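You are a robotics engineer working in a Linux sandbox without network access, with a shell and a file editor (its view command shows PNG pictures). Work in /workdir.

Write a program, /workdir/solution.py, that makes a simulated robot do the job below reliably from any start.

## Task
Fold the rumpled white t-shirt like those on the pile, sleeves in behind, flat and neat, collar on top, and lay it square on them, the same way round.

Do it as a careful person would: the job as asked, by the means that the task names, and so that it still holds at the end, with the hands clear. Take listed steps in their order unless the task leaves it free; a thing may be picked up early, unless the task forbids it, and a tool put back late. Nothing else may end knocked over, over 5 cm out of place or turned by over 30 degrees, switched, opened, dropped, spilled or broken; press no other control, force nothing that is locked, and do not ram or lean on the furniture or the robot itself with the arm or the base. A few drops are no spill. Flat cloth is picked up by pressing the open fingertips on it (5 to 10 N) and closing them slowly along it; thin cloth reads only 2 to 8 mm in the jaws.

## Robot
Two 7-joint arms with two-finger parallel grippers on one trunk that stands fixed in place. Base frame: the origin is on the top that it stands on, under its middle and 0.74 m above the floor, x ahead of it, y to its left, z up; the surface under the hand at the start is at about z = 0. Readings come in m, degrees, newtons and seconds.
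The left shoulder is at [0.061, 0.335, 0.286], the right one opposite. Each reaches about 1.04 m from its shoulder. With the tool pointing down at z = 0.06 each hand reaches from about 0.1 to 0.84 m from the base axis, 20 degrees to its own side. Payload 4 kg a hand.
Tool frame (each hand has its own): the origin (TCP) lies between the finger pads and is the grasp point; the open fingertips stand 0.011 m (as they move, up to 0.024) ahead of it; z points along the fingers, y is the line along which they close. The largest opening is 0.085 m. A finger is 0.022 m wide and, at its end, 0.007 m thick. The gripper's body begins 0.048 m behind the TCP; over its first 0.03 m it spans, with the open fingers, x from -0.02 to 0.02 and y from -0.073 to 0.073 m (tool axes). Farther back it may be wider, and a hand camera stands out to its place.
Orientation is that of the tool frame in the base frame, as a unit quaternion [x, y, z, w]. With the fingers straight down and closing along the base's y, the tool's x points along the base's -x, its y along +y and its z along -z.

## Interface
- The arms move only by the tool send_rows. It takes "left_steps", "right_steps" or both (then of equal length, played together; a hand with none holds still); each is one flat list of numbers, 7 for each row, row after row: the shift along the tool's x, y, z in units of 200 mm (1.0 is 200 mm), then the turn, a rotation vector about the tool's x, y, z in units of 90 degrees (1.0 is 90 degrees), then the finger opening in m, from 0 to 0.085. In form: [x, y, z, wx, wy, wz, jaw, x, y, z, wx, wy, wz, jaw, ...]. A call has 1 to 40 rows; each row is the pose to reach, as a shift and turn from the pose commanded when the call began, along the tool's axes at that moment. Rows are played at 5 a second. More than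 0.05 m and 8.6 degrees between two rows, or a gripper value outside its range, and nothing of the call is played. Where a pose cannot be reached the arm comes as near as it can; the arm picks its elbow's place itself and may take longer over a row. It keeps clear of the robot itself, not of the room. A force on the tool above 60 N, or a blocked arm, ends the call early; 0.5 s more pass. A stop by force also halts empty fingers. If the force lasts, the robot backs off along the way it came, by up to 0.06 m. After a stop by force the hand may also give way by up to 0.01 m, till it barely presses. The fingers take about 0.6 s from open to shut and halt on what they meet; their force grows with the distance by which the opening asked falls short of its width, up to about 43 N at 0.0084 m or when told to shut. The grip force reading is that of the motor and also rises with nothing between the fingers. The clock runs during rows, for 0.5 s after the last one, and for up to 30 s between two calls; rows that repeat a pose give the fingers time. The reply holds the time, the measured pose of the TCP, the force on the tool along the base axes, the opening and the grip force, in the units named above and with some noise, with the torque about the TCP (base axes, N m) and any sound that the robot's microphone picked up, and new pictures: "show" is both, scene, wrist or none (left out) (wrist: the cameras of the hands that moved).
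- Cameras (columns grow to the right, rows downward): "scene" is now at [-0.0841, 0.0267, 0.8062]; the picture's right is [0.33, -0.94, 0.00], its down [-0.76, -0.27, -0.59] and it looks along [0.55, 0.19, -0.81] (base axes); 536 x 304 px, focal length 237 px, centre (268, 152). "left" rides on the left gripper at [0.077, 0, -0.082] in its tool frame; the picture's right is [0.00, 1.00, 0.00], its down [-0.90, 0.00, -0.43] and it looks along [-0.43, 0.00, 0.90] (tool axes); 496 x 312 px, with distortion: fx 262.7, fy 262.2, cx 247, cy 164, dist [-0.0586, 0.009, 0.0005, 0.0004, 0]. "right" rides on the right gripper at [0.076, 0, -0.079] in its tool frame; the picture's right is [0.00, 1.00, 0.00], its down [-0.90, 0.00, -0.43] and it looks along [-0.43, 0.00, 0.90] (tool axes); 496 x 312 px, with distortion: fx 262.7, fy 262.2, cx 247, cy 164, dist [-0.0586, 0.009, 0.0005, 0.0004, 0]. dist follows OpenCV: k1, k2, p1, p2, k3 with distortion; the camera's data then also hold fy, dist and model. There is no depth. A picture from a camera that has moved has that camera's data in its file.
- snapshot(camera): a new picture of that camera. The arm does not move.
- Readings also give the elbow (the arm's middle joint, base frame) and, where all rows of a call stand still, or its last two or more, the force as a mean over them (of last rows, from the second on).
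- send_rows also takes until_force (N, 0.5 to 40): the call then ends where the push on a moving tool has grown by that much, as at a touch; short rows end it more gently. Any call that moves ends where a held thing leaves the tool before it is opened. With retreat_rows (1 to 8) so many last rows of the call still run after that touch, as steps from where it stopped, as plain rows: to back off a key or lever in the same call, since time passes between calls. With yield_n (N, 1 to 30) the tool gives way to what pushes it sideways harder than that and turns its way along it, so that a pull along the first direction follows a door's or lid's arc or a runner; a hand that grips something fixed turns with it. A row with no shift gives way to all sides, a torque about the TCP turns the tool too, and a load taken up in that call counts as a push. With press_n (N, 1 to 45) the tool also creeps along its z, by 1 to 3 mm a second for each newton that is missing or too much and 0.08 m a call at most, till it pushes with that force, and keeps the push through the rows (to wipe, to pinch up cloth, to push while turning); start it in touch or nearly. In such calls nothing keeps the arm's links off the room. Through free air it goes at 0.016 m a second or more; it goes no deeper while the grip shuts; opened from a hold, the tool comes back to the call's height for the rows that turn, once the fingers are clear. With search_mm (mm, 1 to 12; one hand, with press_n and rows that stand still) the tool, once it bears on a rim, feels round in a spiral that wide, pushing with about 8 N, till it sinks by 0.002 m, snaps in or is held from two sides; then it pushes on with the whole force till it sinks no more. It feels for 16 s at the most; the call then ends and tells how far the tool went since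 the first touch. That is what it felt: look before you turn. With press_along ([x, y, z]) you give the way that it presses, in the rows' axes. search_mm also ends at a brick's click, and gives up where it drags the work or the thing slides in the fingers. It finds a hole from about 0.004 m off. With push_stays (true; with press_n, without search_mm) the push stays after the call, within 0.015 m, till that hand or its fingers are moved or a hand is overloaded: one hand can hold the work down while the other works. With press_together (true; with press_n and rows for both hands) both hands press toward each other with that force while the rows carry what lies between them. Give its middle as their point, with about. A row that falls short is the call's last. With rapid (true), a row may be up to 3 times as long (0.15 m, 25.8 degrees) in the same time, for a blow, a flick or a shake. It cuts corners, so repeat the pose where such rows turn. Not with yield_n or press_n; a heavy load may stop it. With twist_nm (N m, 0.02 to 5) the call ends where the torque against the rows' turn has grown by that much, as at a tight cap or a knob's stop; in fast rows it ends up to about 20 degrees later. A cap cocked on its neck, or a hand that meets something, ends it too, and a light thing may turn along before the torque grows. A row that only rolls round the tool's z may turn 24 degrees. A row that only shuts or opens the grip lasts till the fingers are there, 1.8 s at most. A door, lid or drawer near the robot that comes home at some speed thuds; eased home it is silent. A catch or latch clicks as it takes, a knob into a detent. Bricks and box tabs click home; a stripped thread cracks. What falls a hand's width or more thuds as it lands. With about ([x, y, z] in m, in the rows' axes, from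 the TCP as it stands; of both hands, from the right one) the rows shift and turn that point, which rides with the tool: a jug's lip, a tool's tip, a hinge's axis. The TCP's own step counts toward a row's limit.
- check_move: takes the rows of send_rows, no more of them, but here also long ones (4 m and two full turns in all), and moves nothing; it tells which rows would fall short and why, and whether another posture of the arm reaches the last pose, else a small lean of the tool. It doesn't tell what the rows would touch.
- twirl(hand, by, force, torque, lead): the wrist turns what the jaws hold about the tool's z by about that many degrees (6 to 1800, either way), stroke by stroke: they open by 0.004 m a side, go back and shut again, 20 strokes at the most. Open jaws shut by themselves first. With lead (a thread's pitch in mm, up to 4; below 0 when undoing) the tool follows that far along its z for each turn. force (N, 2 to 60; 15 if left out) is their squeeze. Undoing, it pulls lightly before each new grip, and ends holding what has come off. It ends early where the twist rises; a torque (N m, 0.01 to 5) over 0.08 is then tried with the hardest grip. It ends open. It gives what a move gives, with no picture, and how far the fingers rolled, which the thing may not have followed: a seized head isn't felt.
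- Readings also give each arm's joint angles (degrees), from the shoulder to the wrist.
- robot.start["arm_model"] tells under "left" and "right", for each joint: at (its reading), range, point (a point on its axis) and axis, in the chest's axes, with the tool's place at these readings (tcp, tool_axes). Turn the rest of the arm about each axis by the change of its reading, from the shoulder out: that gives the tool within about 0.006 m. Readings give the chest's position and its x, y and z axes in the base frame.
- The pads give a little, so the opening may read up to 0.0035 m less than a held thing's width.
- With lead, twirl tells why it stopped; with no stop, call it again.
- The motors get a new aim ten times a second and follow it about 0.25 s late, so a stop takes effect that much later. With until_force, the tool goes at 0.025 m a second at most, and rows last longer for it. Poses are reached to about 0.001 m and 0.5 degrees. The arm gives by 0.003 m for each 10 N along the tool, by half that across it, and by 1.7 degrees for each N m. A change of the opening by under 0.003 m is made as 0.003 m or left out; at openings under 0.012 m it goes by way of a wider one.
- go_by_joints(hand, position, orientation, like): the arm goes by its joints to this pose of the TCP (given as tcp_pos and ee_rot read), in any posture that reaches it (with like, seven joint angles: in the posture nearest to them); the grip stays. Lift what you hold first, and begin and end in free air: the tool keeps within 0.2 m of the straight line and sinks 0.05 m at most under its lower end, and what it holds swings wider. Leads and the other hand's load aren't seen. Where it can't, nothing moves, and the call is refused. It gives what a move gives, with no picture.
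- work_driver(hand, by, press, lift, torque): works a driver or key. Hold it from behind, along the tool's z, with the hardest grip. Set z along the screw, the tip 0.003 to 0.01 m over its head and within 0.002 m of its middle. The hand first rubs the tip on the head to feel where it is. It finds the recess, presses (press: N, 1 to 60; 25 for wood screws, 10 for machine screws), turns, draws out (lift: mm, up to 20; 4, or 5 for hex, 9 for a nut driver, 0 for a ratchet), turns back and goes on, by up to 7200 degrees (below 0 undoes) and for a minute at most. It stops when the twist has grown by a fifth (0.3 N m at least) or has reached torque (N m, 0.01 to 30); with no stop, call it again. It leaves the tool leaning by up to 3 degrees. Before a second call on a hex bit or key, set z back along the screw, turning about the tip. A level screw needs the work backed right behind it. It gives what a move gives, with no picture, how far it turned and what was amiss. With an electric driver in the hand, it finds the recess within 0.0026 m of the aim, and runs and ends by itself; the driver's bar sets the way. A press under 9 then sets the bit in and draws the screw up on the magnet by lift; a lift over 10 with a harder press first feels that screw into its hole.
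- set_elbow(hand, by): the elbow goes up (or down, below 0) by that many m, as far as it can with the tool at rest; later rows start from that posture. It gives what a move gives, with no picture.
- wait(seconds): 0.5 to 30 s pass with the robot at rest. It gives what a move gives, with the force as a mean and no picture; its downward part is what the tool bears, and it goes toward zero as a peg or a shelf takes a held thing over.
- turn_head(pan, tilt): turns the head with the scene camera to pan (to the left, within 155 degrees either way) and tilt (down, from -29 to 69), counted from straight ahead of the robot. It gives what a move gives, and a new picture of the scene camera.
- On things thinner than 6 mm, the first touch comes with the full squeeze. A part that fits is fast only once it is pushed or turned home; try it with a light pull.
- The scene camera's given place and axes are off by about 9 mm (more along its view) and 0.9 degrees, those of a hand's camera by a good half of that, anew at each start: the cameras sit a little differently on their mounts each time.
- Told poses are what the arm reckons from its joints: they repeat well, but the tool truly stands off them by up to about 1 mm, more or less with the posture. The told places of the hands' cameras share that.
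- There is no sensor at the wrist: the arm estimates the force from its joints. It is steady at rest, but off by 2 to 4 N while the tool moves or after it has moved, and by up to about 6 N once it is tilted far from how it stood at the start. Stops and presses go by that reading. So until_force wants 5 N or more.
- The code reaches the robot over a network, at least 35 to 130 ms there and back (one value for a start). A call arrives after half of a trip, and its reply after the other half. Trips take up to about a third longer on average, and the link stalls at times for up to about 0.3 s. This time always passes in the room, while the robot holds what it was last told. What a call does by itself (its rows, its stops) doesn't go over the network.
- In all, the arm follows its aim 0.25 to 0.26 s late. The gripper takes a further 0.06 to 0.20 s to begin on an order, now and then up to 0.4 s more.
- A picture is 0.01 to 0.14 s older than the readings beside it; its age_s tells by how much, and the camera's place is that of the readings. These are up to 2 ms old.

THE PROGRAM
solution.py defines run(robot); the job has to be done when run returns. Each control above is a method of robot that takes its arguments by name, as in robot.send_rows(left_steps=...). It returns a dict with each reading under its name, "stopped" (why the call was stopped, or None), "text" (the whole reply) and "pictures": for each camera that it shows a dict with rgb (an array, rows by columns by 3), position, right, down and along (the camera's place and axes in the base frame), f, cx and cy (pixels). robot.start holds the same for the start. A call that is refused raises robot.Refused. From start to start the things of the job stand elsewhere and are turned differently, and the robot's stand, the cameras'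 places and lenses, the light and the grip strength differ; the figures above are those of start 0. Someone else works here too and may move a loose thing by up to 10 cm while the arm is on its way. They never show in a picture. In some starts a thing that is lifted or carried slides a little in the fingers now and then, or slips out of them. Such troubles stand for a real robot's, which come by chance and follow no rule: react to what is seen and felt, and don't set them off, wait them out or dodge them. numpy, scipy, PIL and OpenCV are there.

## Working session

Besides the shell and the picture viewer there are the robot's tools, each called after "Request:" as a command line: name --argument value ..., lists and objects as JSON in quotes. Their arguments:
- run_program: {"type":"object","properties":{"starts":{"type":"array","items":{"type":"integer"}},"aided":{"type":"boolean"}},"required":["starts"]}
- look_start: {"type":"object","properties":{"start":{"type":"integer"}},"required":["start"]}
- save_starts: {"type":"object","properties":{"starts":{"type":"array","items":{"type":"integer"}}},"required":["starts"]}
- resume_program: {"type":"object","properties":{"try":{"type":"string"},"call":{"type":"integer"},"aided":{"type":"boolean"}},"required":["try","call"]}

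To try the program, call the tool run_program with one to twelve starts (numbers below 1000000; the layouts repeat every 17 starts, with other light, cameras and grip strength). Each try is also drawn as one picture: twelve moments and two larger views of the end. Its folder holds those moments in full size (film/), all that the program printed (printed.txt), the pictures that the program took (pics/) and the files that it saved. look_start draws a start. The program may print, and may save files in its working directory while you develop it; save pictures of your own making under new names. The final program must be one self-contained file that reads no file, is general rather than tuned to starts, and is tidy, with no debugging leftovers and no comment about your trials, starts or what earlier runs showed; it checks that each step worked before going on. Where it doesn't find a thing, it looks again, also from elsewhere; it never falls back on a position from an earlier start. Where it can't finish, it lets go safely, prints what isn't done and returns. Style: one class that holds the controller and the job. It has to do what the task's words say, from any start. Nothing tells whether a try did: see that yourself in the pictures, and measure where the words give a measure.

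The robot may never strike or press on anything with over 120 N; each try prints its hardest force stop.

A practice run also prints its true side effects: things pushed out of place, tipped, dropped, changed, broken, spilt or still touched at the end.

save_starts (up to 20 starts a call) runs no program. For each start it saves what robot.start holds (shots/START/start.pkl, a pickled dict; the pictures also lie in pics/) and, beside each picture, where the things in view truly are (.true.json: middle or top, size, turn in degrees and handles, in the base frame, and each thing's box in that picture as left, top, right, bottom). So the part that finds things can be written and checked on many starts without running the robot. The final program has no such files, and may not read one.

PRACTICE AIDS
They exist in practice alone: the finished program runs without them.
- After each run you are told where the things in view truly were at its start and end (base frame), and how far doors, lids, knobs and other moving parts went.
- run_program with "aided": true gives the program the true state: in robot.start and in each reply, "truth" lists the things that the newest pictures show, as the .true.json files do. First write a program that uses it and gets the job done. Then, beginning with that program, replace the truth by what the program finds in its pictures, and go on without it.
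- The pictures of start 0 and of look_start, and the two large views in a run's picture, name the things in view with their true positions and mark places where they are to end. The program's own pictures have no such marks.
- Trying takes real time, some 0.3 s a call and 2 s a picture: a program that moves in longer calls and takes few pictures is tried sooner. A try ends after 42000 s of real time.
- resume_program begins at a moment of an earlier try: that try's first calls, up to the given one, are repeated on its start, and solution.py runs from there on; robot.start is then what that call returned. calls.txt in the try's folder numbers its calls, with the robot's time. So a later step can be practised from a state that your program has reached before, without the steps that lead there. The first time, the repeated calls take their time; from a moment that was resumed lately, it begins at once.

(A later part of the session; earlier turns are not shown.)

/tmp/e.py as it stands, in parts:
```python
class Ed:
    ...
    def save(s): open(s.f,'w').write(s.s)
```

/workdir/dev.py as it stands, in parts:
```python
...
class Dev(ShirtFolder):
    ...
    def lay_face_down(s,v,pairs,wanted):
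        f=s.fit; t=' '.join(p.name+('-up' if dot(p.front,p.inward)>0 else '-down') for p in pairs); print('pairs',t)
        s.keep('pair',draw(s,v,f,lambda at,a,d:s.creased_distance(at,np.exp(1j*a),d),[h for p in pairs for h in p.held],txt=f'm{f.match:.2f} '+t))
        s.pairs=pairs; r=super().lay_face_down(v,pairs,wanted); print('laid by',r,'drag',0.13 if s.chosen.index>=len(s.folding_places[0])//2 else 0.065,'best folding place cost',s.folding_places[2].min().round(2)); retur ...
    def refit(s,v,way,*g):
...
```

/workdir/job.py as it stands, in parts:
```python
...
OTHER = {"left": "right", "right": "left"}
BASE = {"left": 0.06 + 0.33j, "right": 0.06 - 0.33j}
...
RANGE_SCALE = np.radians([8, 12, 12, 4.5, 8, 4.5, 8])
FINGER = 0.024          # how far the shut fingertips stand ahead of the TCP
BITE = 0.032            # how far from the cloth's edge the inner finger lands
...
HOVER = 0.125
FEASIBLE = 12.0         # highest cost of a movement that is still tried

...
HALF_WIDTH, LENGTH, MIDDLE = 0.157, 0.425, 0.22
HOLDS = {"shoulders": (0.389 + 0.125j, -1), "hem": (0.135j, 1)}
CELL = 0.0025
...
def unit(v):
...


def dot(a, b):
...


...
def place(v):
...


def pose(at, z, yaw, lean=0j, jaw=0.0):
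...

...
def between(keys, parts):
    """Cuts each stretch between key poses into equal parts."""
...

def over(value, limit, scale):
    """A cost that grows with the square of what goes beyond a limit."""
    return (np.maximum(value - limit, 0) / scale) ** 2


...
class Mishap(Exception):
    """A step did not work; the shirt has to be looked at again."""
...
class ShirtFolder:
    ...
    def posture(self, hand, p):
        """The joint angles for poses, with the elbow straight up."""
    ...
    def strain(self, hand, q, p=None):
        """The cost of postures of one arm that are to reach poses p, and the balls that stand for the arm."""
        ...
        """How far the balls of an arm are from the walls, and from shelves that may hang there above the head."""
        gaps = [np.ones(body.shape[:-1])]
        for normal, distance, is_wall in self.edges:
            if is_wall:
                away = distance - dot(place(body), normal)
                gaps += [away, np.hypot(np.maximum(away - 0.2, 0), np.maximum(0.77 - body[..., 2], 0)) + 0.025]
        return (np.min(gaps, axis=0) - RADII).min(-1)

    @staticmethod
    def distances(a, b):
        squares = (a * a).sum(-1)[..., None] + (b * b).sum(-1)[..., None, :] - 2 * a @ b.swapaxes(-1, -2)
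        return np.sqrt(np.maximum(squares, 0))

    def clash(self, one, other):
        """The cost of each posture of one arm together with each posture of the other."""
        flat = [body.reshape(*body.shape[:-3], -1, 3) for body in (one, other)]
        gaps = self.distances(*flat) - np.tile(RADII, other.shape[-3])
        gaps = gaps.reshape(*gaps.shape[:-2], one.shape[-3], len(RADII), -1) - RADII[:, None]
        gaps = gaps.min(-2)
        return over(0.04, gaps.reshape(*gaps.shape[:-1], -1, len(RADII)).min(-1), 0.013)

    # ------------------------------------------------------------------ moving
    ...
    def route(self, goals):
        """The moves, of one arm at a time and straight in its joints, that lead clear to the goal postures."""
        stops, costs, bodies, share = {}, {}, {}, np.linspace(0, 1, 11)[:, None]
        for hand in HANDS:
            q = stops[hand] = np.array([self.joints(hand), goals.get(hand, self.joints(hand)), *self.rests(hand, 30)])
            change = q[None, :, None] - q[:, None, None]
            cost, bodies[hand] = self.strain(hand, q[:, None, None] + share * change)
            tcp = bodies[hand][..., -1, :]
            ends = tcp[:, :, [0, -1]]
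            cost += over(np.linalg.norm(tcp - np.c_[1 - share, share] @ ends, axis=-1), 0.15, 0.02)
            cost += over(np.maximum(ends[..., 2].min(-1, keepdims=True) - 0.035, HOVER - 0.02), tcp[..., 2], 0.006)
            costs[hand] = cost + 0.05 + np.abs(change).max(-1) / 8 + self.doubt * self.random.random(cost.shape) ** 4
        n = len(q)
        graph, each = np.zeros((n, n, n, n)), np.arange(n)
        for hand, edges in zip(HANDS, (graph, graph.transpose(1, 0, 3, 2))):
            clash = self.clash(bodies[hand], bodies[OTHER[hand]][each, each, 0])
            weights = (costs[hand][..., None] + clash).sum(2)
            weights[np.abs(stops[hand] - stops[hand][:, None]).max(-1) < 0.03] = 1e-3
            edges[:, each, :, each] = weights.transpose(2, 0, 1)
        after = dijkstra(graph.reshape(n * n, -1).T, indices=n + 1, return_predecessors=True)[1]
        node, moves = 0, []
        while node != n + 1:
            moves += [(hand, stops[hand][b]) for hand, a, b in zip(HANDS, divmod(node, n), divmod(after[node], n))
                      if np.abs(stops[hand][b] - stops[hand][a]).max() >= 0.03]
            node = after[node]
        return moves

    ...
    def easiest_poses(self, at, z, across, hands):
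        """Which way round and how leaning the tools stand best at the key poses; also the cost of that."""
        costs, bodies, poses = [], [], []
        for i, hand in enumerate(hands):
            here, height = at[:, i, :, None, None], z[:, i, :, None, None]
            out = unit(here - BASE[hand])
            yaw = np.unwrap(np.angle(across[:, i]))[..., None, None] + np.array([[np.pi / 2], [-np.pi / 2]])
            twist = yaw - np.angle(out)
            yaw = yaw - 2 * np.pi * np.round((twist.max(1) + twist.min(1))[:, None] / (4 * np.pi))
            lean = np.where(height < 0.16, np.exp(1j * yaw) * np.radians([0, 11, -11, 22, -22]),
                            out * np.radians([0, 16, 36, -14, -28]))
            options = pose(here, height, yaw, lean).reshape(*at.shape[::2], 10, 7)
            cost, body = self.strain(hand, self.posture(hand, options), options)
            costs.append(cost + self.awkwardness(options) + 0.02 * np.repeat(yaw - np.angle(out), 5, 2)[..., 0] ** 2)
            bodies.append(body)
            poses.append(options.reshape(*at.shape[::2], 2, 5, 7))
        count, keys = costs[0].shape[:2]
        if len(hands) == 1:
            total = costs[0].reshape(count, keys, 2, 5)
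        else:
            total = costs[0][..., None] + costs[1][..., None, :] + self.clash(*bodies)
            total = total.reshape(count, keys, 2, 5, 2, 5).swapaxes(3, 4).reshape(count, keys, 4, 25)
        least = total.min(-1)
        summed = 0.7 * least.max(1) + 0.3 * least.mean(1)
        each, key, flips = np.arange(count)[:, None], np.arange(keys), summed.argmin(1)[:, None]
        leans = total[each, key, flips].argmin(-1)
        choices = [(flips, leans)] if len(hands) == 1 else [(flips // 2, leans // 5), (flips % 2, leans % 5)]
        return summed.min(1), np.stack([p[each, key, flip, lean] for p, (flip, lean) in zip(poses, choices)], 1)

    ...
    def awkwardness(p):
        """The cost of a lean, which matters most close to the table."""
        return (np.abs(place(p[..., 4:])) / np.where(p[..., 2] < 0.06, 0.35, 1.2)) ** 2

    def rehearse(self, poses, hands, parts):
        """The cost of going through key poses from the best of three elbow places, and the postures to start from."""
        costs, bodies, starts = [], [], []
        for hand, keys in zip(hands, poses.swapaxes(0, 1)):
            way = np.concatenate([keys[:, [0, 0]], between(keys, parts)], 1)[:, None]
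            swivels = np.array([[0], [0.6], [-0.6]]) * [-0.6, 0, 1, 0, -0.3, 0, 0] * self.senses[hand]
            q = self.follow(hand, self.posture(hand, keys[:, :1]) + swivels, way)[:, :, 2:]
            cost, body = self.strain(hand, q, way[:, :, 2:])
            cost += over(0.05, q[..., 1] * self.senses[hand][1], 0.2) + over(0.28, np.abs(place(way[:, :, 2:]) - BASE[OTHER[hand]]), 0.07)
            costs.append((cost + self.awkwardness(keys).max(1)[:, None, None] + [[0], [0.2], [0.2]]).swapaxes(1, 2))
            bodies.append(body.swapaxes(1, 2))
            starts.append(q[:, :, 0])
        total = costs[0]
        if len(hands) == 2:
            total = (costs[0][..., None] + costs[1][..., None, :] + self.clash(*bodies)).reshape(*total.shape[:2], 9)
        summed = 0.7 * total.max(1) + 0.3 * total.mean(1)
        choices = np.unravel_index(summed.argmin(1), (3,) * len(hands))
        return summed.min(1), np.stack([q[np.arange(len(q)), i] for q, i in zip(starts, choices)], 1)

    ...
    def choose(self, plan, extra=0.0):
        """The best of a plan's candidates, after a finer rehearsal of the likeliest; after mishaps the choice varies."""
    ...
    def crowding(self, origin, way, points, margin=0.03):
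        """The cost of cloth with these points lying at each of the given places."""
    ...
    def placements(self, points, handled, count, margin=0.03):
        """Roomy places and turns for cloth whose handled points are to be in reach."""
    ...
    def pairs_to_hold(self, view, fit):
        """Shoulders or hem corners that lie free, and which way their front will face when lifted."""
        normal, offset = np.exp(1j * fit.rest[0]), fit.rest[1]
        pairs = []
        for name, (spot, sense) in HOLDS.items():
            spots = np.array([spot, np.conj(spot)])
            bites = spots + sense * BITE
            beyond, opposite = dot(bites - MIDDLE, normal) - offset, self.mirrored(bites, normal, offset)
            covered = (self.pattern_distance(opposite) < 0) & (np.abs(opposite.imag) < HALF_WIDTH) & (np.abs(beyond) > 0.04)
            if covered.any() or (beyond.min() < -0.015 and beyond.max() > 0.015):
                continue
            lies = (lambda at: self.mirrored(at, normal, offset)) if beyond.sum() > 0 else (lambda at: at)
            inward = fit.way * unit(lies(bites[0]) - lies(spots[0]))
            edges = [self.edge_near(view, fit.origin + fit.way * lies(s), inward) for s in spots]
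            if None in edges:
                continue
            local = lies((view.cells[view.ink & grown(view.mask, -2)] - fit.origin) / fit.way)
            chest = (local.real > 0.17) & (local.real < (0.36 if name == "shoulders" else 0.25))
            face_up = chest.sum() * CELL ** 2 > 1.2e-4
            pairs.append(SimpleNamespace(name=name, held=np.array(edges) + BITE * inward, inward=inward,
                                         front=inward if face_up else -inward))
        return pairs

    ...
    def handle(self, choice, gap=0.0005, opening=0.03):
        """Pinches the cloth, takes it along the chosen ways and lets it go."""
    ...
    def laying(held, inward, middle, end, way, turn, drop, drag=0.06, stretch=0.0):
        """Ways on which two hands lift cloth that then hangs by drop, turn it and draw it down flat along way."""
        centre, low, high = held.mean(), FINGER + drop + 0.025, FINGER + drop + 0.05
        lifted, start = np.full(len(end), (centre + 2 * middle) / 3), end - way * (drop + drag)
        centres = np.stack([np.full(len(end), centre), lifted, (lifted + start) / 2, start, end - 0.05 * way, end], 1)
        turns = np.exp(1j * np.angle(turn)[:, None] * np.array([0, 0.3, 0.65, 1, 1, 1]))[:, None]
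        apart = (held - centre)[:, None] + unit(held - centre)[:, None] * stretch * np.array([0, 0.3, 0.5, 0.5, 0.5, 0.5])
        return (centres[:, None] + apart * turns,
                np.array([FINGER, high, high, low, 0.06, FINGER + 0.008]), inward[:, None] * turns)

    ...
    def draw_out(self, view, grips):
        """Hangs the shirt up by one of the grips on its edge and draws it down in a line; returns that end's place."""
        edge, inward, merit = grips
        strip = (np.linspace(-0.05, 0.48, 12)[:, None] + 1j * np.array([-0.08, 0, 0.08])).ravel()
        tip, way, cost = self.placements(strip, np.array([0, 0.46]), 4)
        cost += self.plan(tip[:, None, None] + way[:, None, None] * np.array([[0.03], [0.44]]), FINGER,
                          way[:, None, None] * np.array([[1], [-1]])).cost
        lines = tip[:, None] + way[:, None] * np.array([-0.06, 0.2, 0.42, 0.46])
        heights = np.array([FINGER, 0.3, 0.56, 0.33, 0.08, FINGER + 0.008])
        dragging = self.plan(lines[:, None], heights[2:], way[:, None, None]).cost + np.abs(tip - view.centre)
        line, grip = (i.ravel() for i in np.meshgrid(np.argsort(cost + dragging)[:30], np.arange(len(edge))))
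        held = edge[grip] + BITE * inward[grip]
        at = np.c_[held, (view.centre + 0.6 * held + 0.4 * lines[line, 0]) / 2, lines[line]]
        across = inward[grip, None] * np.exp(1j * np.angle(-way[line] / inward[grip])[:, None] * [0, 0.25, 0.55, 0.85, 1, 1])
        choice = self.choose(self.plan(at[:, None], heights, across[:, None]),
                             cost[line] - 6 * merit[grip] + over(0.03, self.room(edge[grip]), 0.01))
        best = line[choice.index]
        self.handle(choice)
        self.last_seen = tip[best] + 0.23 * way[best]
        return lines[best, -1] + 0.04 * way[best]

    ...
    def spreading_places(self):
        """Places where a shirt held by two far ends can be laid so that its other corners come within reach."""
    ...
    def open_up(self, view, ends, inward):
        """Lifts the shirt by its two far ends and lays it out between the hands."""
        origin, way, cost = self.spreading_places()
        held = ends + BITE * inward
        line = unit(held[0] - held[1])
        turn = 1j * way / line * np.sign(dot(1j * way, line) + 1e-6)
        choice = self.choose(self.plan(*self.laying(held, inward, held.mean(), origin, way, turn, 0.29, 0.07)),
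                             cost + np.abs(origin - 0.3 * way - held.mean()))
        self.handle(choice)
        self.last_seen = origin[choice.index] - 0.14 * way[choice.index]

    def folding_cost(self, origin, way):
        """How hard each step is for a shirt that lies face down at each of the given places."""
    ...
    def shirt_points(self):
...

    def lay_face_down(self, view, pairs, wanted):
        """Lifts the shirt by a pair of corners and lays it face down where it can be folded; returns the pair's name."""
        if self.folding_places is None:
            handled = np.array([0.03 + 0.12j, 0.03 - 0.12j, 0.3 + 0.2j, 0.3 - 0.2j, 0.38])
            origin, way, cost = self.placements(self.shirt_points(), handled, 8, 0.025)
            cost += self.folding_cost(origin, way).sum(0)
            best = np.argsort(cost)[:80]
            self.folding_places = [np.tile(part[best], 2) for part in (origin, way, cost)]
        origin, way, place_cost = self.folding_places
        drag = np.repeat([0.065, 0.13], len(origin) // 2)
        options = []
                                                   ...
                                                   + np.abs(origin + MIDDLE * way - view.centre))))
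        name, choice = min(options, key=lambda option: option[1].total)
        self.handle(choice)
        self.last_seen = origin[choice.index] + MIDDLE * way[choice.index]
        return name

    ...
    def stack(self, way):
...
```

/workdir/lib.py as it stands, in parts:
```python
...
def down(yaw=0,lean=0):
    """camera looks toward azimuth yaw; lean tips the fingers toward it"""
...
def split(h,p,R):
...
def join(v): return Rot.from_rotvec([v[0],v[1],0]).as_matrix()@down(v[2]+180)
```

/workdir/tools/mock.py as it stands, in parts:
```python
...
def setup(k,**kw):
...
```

```bash
cd /workdir; cat > /tmp/ed4.py <<'E'
import sys; sys.path.insert(0,'tools'); from e import Ed
e=Ed('job.py')
e.rep('''            cost += over(0.05, q[..., 1] * self.senses[hand][1], 0.2) + over(0.28, np.abs(place(way[:, :, 2:]) - BASE[OTHER[hand]]), 0.07)
''','''            cost += over(0.0, q[..., 1] * self.senses[hand][1], 0.25)
            if len(hands) == 1:
                cost += over(0.28, np.abs(place(way[:, :, 2:]) - BASE[OTHER[hand]]), 0.07)
''')
e.between('''    @staticmethod
    def laying(''','''        centres = np.stack(''','''    @staticmethod
    def laying(held, inward, lifted, end, way, turn, drop, drag, stretch=0.0):
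        """Ways on which two hands lift cloth that then hangs by drop, turn it and draw it down flat along way."""
        centre, low, high = held.mean(), FINGER + drop + 0.025, FINGER + drop + 0.05
        start = end - way * (drop + drag)
''')
e.between('''        origin, way, cost = self.spreading_places()''','''        self.handle(choice)''','''        held = ends + BITE * inward
        line, places = unit(held[0] - held[1]), self.spreading_places()
        index, lifted = combinations(np.arange(len(places[0])), [held.mean(), (held.mean() + EASY_SPOT) / 2])
        origin, way, cost = (part[index] for part in places)
        turn = 1j * way / line * np.sign(dot(1j * way, line) + 1e-6)
        choice = self.choose(self.plan(*self.laying(held, inward, lifted, origin, way, turn, 0.29, 0.07)),
                             cost + np.abs(origin - 0.3 * way - held.mean()) + 5 * np.abs(lifted - held.mean()))
''')
e.rep('''def over(value''','''def combinations(*choices):
    """Every combination of the choices, as one flat array for each."""
    return [part.ravel() for part in np.meshgrid(*choices)]


def over(value''')
e.rep("line, grip = (i.ravel() for i in np.meshgrid(np.argsort(cost + dragging)[:30], np.arange(len(edge))))","line, grip = combinations(np.argsort(cost + dragging)[:30], np.arange(len(edge)))")
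e.rep("FEASIBLE = 12.0","EASY_SPOT = 0.42 + 0j   # where both hands reach well\nFEASIBLE = 12.0")
e.between('''    def lay_face_down(''','''        name, choice = min(options''','''    def places_to_lay(self, name):
        """Good places to fold the shirt at, with lengths of drag, if it is laid there by the named corners."""
        if self.folding_places is None:
            handled = np.array([0.03 + 0.12j, 0.03 - 0.12j, 0.3 + 0.2j, 0.3 - 0.2j, 0.38])
            origin, way, cost = self.placements(self.shirt_points(), handled, 8, 0.025)
            self.folding_places = origin, way, cost + self.folding_cost(origin, way).sum(0)
        index, drag = combinations(np.argsort(self.folding_places[2])[:130], [0.065, 0.13])
        origin, way, cost = (part[index] for part in self.folding_places)
        spot, sense, drop = HOLDS[name]
        held = np.array([spot, np.conj(spot)]) + sense * BITE
        at = held[:, None] + sense * (drop + drag)[:, None, None] * np.array([1, 0])
        cost = cost + self.crowding(origin + way * at[:, :, 0].mean(1), way, np.array([-0.16j, 0, 0.16j]), 0.0) - 20 * drag
        descent = self.plan(origin[:, None, None] + way[:, None, None] * at, FINGER + np.array([drop + 0.025, 0.008]),
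                            way[:, None, None]).cost
        best = np.argsort(cost + descent)[:60]
        return origin[best], way[best], drag[best], cost[best]

    def lay_face_down(self, view, pairs, wanted):
        """Lifts the shirt by a pair of corners and lays it face down where it can be folded; returns the pair's name."""
        options = []
        for pair in pairs:
            (spot, sense, drop), places = HOLDS[pair.name], self.places_to_lay(pair.name)
            above = (pair.held.mean() + 2 * view.centre) / 3
            index, lifted = combinations(np.arange(len(places[0])), [above, pair.held.mean(), (above + EASY_SPOT) / 2, EASY_SPOT])
            origin, way, drag, cost = (part[index] for part in places)
            line = unit(pair.held[0] - pair.held[1])
            front = 1j * line * np.sign(dot(pair.front, 1j * line))
            plan = self.plan(*self.laying(pair.held, np.full(2, pair.inward), lifted, origin + way * (spot.real + sense * BITE),
                                          -sense * way, -sense * way / front, drop, drag, 0.008))
            plan.middle, plan.drag = origin + MIDDLE * way, drag
            cost = cost + 8 * (pair.name != wanted) + 5 * np.abs(lifted - above) + np.abs(plan.middle - view.centre)
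            options.append((pair.name, self.choose(plan, cost)))
''')
e.rep("        self.last_seen = origin[choice.index] + MIDDLE * way[choice.index]\n","        self.last_seen = choice.middle\n")
e.rep('''HOLDS = {"shoulders": (0.389 + 0.125j, -1), "hem": (0.135j, 1)}''','''# Corners to hold the shirt by: where one lies, the way into the cloth there and how far the shirt then hangs down.
HOLDS = {"shoulders": (0.389 + 0.125j, -1, 0.389 - BITE), "hem": (0.135j, 1, LENGTH - BITE)}''')
e.rep("for name, (spot, sense) in HOLDS.items():","for name, (spot, sense, _) in HOLDS.items():")
e.rep('''        node, moves = 0, []
        while node != n + 1:
''','''        node, moves = 0, []
        while node != n + 1:
            if after[node] < 0:
                raise Mishap("the arms have no clear way there")
''')
e.rep('''            weights = (costs[hand][..., None] + clash).sum(2)
''','''            weights = (costs[hand][..., None] + clash).sum(2)
            weights[clash.max(2) > np.maximum(clash[:, :, [0, -1]].max(2) + 1, 7)] = 0
''')
e.save()
e=Ed('dev.py')
e.rep("0.13 if s.chosen.index>=len(s.folding_places[0])//2 else 0.065","s.chosen.drag")
e.save()
E
python /tmp/ed4.py; python tools/why.py 7 Y -1 7 > /tmp/a & python tools/why.py 4 D 1 9 >/tmp/b; wait; cat /tmp/a; echo; cat /tmp/b
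```

```text
['draw_out'] cost 0.5 total -1.9
['open_up'] cost 2.6 total 3.7
  right max 2.4 at key 4.5 q [ 89.  14.  19. 112.  -6.  54.  69.] at [0.16 0.01 0.2 ] wall 0.047 stand 0.116 q2min 14.0 other 0.21 lean [11.  0. 28. 14.  0.  0.  0. 11. 22.] c [0.  1.5 2.2 0.  0.  0.  0.  0.  0. ]
  left max 0.0 at key 0.0 q [  22.   33.    0.   98.   -0.   49. -124.] at [0.49 0.16 0.12] wall 0.152 stand 0.306 q2min -3.0 other 0.65 lean [ 0.  0.  0.  0.  0.  0.  0. 11. 11.] c [0. 0. 0. 0. 0. 0. 0. 0. 0.]
  clash 0.0 at key 0.0
['lay_face_down'] cost 15.5 total 122.9
  left max 0.1 at key 1.0 q [  6.  33.   0. 134.  -0.  13. -50.] at [0.36 0.3  0.02] wall 0.259 stand 0.172 q2min -2.0 other 0.22 lean [ 0.  0. 36. 36. 36. 11.  0.  0. 11.] c [0.  0.1 0.  0.  0.  0.  0.  0.  0. ]
  right max 17.5 at key 2.8 q [ 78.  -0.  -2.  78.   3.  94. 100.] at [0.14 0.01 0.47] wall 0.017 stand 0.065 q2min -14.0 other 0.16 lean [ 0.  0. 36.  0. 16. 22. 11. 22. 22.] c [ 0.   0.   9.9 12.8 14.9  0.   0.3  2.8  9.2]
  clash 0.4 at key 4.6
['lay_face_down'] cost 15.5 total 123.0
  left max 0.1 at key 1.0 q [  6.  33.   0. 134.  -0.  13. -51.] at [0.36 0.3  0.02] wall 0.259 stand 0.172 q2min -2.0 other 0.22 lean [ 0.  0. 36. 36. 36. 11.  0.  0. 11.] c [0.  0.1 0.  0.  0.  0.  0.  0.  0. ]
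  right max 17.5 at key 2.8 q [ 77.  -0.  -2.  78.   3.  94. 100.] at [0.14 0.01 0.47] wall 0.017 stand 0.065 q2min -14.0 other 0.16 lean [ 0.  0. 36.  0. 16. 22. 11. 22. 22.] c [ 0.   0.  10.  12.9 14.9  0.   0.3  2.8  9.3]
  clash 0.4 at key 4.6
['lay_face_down'] cost 15.5 total 122.7
  left max 0.1 at key 1.0 q [  6.  33.   0. 134.  -0.  13. -50.] at [0.36 0.3  0.02] wall 0.259 stand 0.171 q2min -2.0 other 0.22 lean [ 0.  0. 36. 36. 36. 11.  0.  0. 11.] c [0.  0.1 0.  0.  0.  0.  0.  0.  0. ]
  right max 17.5 at key 2.8 q [ 78.  -0.  -2.  78.   3.  94. 100.] at [0.14 0.01 0.47] wall 0.017 stand 0.065 q2min -14.0 other 0.16 lean [ 0.  0. 36.  0. 16. 22. 11. 22. 22.] c [ 0.   0.   9.9 12.8 14.9  0.   0.3  2.8  9.2]
  clash 0.4 at key 4.6
['draw_out'] cost 1.1 total -5.2
['open_up'] cost 4.3 total 5.4
  right max 1.2 at key 1.9 q [ 71.  18.  31.  83.  -7.  94. 128.] at [ 0.3  -0.05  0.34] wall 0.052 stand 0.222 q2min 15.0 other 0.21 lean [ 0.  0. 14. 14.  0.  0.  0. 11. 22.] c [0.  0.9 1.2 0.  0.  0.  0.  0.  0. ]
  left max 3.4 at key 7.0 q [ 11.  45.  -8. 100.   3.  14.  11.] at [0.62 0.14 0.04] wall 0.044 stand 0.298 q2min -2.0 other 0.72 lean [ 0. 11.  0.  0.  0.  0. 22. 22. 22.] c [0.  0.  0.  0.  0.  0.  0.  3.4 3.4]
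  clash 0.0 at key 0.0
['lay_face_down'] cost 15.5 total 122.9
  left max 0.1 at key 1.0 q [  6.  33.   0. 134.  -0.  13. -50.] at [0.36 0.3  0.02] wall 0.259 stand 0.172 q2min -2.0 other 0.22 lean [ 0.  0. 36. 36. 36. 11.  0.  0. 11.] c [0.  0.1 0.  0.  0.  0.  0.  0.  0. ]
  right max 17.5 at key 2.8 q [ 78.  -0.  -2.  78.   3.  94. 100.] at [0.14 0.01 0.47] wall 0.017 stand 0.065 q2min -14.0 other 0.16 lean [ 0.  0. 36.  0. 16. 22. 11. 22. 22.] c [ 0.   0.   9.9 12.8 14.9  0.   0.3  2.8  9.2]
  clash 0.4 at key 4.6

['draw_out'] cost 1.7 total 0.7
['open_up'] cost 5.4 total 12.4
  right max 1.0 at key 3.0 q [ 11.  13.  18.  88.  -2. 107.  36.] at [ 0.32 -0.34  0.36] wall 0.102 stand 0.176 q2min 7.0 other 0.63 lean [22. 22. 14. 28. 28.  0.  0.  0.  0.] c [0.  0.1 0.  1.  0.  0.  0.  0.  0. ]
  left max 3.3 at key 7.0 q [ 50.  33. -11. 141.  56.  30.   5.] at [0.25 0.21 0.04] wall 0.468 stand 0.128 q2min 1.0 other 0.28 lean [ 0.  0.  0.  0. 16. 22. 22. 22. 22.] c [0.  0.  0.  0.  2.1 0.3 2.4 3.3 0.3]
  clash 0.0 at key 0.0
['lay_face_down'] cost 10.2 total 31.8
  right max 6.0 at key 4.0 q [ 26.   4.  48.  92.  -1. 113. -16.] at [ 0.25 -0.39  0.41] wall 0.055 stand 0.133 q2min 3.0 other 0.53 lean [ 0.  0. 16. 14. 28.  0.  0.  0.  0.] c [0. 0. 0. 3. 6. 0. 0. 0. 0.]
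  left max 0.3 at key 4.0 q [ 85.  14. -11.  84.   5.  47. -58.] at [ 0.02 -0.26  0.41] wall 0.193 stand 0.048 q2min 10.0 other 0.08 lean [ 0.  0.  0.  0. 36.  0. 11. 11.  0.] c [0.  0.  0.  0.  0.3 0.  0.  0.  0. ]
  clash 7.0 at key 4.0
['lay_face_down'] cost 8.0 total 28.0
  left max 2.8 at key 4.0 q [ 77.   1. -23.  98.   1.  45. -55.] at [-0.03 -0.16  0.41] wall 0.235 stand 0.023 q2min 0.0 other 0.19 lean [ 0. 11.  0.  0. 36. 11. 11. 11.  0.] c [0.  0.  0.  0.  2.8 0.  0.  0.  0. ]
  right max 9.9 at key 3.3 q [ -2.  -4. -18.  91.  -2. 107. -58.] at [ 0.26 -0.26  0.42] wall 0.03 stand 0.153 q2min -20.0 other 0.53 lean [ 0.  0.  0. 14. 14.  0.  0.  0.  0.] c [0.  0.  0.  2.5 2.9 0.  0.  0.  0. ]
  clash 0.0 at key 0.0
['lay_face_down'] cost 8.0 total 28.0
  left max 2.8 at key 4.0 q [ 77.   1. -24.  98.   1.  45. -56.] at [-0.03 -0.16  0.41] wall 0.235 stand 0.023 q2min 0.0 other 0.19 lean [ 0. 11.  0.  0. 36. 11. 11. 11.  0.] c [0.  0.  0.  0.  2.8 0.  0.  0.  0. ]
  right max 9.9 at key 3.3 q [ -4.  -5. -19.  91.  -2. 107. -60.] at [ 0.25 -0.26  0.42] wall 0.03 stand 0.148 q2min -20.0 other 0.54 lean [ 0.  0.  0. 14. 14.  0.  0.  0.  0.] c [0.  0.  0.  3.9 2.9 0.  0.  0.  0. ]
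  clash 0.0 at key 0.0
['fold'] cost 2.9 total 2.9
  left max 1.7 at key 0.4 q [101.  43.   0.  92.  13.  64.  26.] at [ 0.05 -0.09  0.08] wall 0.221 stand 0.014 q2min 35.0 other 0.18 lean [22. 22. 11.  0.  0. 11. 11. 22.] c [0.6 1.6 0.6 0.  0.  0.  0.  0. ]
  right max 0.0 at key 0.0 q [ 73.  42.   0.  80.  -6.  67. -25.] at [0.18 0.15 0.12] wall 0.239 stand 0.083 q2min 27.0 other 0.21 lean [11. 11. 11.  0.  0.  0.  0.  0.] c [0. 0. 0. 0. 0. 0. 0. 0.]
  clash 1.1 at key 2.5
['fold'] cost 2.5 total 2.5
['fold'] cost 4.4 total 4.4
  left max 0.0 at key 0.0 q [ 75.  52.   0.  60.  -6.  78. -28.] at [ 0.18 -0.23  0.12] wall 0.335 stand 0.042 q2min 27.0 other 0.16 lean [11. 11. 22.  0.  0.  0.  0. 11.] c [0. 0. 0. 0. 0. 0. 0. 0.]
  right max 1.4 at key 1.2 q [ 116.   34.   22.  138.    1.   25. -142.] at [ 0.09 -0.13  0.04] wall 0.144 stand 0.036 q2min 16.0 other 0.35 lean [22. 22. 11. 22. 22. 22. 22. 22.] c [0.  1.3 0.3 0.  0.  0.  0.  0. ]
  clash 3.4 at key 7.0
['stack'] cost 0.0 total 0.0
```

```bash
cd /workdir; cat > /tmp/ed5.py <<'E'
import sys; sys.path.insert(0,'tools'); from e import Ed
e=Ed('job.py')
e.between('''            lean = np.where(height < 0.16''','''        least = total.min(-1)''','''            lean = np.where(height < 0.16, np.exp(1j * yaw) * LOW_LEANS, out * HIGH_LEANS)
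            options = pose(here, height, yaw, lean).reshape(*at.shape[::2], 2 * n, 7)
            cost, body = self.strain(hand, self.posture(hand, options), options)
            costs.append(cost + self.awkwardness(options) + 0.02 * np.repeat(yaw - np.angle(out), n, 2)[..., 0] ** 2)
            bodies.append(body)
            poses.append(options.reshape(*at.shape[::2], 2, n, 7))
        count, keys = costs[0].shape[:2]
        if len(hands) == 1:
            total = costs[0].reshape(count, keys, 2, n)
        else:
            total = costs[0][..., None] + costs[1][..., None, :] + self.clash(*bodies)
            total = total.reshape(count, keys, 2, n, 2, n).swapaxes(3, 4).reshape(count, keys, 4, n * n)
''')
e.rep("        costs, bodies, poses = [], [], []\n","        costs, bodies, poses, n = [], [], [], len(LOW_LEANS)\n")
e.rep("[(flips // 2, leans // 5), (flips % 2, leans % 5)]","[(flips // 2, leans // n), (flips % 2, leans % n)]")
e.rep("FINGER = 0.024","LOW_LEANS = np.radians([0, 10, -10, 21, -21, 32, -32])      # along the closing line, near the table\nHIGH_LEANS = np.radians([0, 16, 32, 46, 60, -14, -28])      # away from the arm's base, in the air\nFINGER = 0.024")
e.rep("np.where(p[..., 2] < 0.06, 0.35, 1.2)) ** 2","np.where(p[..., 2] < 0.06, 0.33, 1.2)) ** 2")
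e.save()
E
python /tmp/ed5.py; cat > tools/cover.py <<'E'
import sys; sys.path[:0]=['/workdir','/workdir/tools']
from mock import *
for k in map(int,sys.argv[1].split(',')):
    r,d=setup(k); t=time.time(); d.places_to_lay('hem'); O,W,C=d.folding_places; t=time.time()-t
    ang=(np.degrees(np.angle(W))+15)%360//30; print('layout',k,len(O),'places %.1fs'%t); print('  way      ',' '.join('%5d'%(a*30) for a in range(12)))
    print('  fold     ',' '.join('%5.1f'%min(C[ang==a].tolist()+[99]) for a in range(12)))
    for name,(spot,sense,drop) in HOLDS.items():
        held=np.array([spot,np.conj(spot)])+sense*BITE; at=held[:,None]+sense*(drop+0.065)*np.array([1,0])
        D=d.plan(O[:,None,None]+W[:,None,None]*at,FINGER+np.array([drop+0.025,0.008]),W[:,None,None]).cost
        L=d.crowding(O+W*at[:,0].mean(),W,np.array([-0.16j,0,0.16j]),0.0); T=C+D+L
        print('  %-9s'%name,' '.join('%5.1f'%min(T[ang==a].tolist()+[99]) for a in range(12)))
        print('    descent',' '.join('%5.1f'%(min(99,D[ang==a][T[ang==a].argmin()]) if (ang==a).any() else 99) for a in range(12)))
E
python tools/cover.py 0,7,3,1 > /tmp/a & python tools/cover.py 4,10,8,12 >/tmp/b; wait; cat /tmp/a /tmp/b
```

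```text
layout 0 384 places 8.9s
  way           0    30    60    90   120   150   180   210   240   270   300   330
  fold        3.2   2.9   5.7   3.8   2.2   2.1   2.9   6.2   2.7   5.3   4.3   8.7
  shoulders   7.6  16.8   9.5  12.1   9.9  11.7  16.4  11.7   3.5   6.1   8.6  12.2
    descent   3.8   7.1   3.4   7.4   7.6   7.4  12.9   5.6   0.8   0.9   1.7   1.0
  hem        39.1  11.1   9.0  10.9  11.6   7.9  26.9  19.4  15.6  18.5  22.8  28.2
    descent  35.9   3.6   3.3   6.5   9.4   5.9  19.3  12.4  12.9   8.7  14.9  15.1
layout 7 384 places 8.8s
  way           0    30    60    90   120   150   180   210   240   270   300   330
  fold       16.5   9.8  24.8  13.3   8.6  10.0  15.9  16.4   5.8  23.9   9.7  14.5
  shoulders  62.3  49.1  35.5  29.8  46.9  39.7  76.2  22.1  11.5  37.7  30.3  18.3
    descent  45.8  19.8  10.8  13.3  34.5  16.9  41.4   2.6   5.6   6.5  10.6   3.8
  hem        99.0  26.4  40.4  40.4  30.5  27.9  47.1  38.1  20.7  52.0  99.0  99.0
    descent  99.0  11.1  14.4  21.0  15.7  17.4  25.3  18.6  12.5  20.9  99.0  99.0
layout 3 384 places 11.5s
  way           0    30    60    90   120   150   180   210   240   270   300   330
  fold        1.5   3.1   5.4   4.9   1.8   5.1   6.3   3.5   2.8   4.3  10.5   4.4
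  shoulders   7.8   9.6  16.5   7.0   3.7   7.3  41.4  11.9   4.7   6.7  13.2  20.6
    descent   2.4   2.4  11.1   0.6   0.7   1.7  31.0   6.3   1.8   1.8   1.4  11.1
  hem        30.2  27.5  19.4  14.3  12.6  28.3  25.3  10.8  10.7   9.1  11.8  15.3
    descent  27.4  15.4  10.0   3.5   6.5  13.3  12.4   7.3   6.4   2.5   1.3   5.9
layout 1 384 places 12.6s
  way           0    30    60    90   120   150   180   210   240   270   300   330
  fold        5.3   9.5   8.2   5.0   4.7   4.9   4.9   6.5   6.8   8.2  11.0   8.8
  shoulders  15.1  18.4  15.8  14.2  34.8  29.1  23.6  10.7  17.6  22.9  17.3  13.1
    descent   6.7   7.2   7.6   6.5  23.2  21.3  18.7   4.2   1.1  14.7   3.1   4.3
  hem        55.5  17.6  11.4  20.7  20.8  16.5  57.3  21.3  18.2  27.5  32.3  29.5
    descent  50.2   6.5   1.4   7.1   8.0   8.6  39.7  13.0  11.4   9.7  18.6  16.3
layout 4 384 places 8.7s
  way           0    30    60    90   120   150   180   210   240   270   300   330
  fold       99.0  49.5  15.2  18.9  56.8  38.7  45.2  36.3  41.4  27.1  30.1  54.9
  shoulders  99.0  99.0  29.6  40.6  77.1  69.5  81.6  57.8  64.1  39.8  38.1  99.0
    descent  48.7  99.0  12.7  18.6  20.3  13.0  21.5  13.6  12.4   7.0   4.1  45.6
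  hem        99.0  99.0  50.5  78.8  85.2  99.0  99.0  99.0  71.0  76.3  50.7  76.2
    descent  78.0  99.0  18.5  26.4  23.7  99.0  99.0  99.0  26.5  34.2  15.2  15.8
layout 10 384 places 9.3s
  way           0    30    60    90   120   150   180   210   240   270   300   330
  fold       99.0  61.1  16.5  17.4  56.5  32.5  99.0  34.5  36.8  35.8  30.5  61.1
  shoulders  99.0  99.0  25.9  41.8  76.6  53.6  99.0  55.7  56.1  49.4  38.4  99.0
    descent  49.0  36.1   7.9  15.1  20.1  11.3  83.3  13.7   9.4   9.9   4.1  69.8
  hem        99.0  99.0  54.6  78.1  85.1  99.0  99.0  99.0  73.8  86.8  53.4  99.0
    descent  78.1  99.0  24.2  26.3  23.7  99.0  99.0  86.3  32.6  49.9  15.1  30.0
layout 8 384 places 11.7s
  way           0    30    60    90   120   150   180   210   240   270   300   330
  fold       15.0  13.6  11.0  11.0  16.0  11.5  33.6  11.3   6.7  22.6  21.0  13.7
  shoulders  59.9  65.2  27.6  40.6  38.7  17.5  99.0  30.1  21.6  31.5  27.0  27.6
    descent  40.9  51.6  11.6  20.0  17.3   1.8  72.2  11.8   8.0   2.7   3.7  13.7
  hem        99.0  53.8  44.0  47.0  27.7  25.5  99.0  34.2  28.4  64.2  41.9  23.1
    descent  94.4  26.5  27.9   9.3  11.0  13.8  68.9  21.8  18.0  38.3   8.7   7.9
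layout 12 384 places 13.1s
  way           0    30    60    90   120   150   180   210   240   270   300   330
  fold       16.2  14.5  11.8  14.0   8.7   8.3  27.5  10.9   8.2  26.4  15.1  12.5
  shoulders  55.9  25.9  23.8  40.9  16.2  12.9  54.4  27.9  21.4  32.9  21.5  29.3
    descent  39.4   9.4   9.9  20.0   7.1   4.5  16.0   9.3   8.5   2.2   1.5  16.7
  hem        99.0  54.4  44.9  49.1  28.0  28.4  89.6  32.3  33.6  43.1  29.6  22.1
    descent  63.3  26.5  27.8   8.3  11.0  20.1  53.7  20.5  16.9   7.5   9.5   9.6
```

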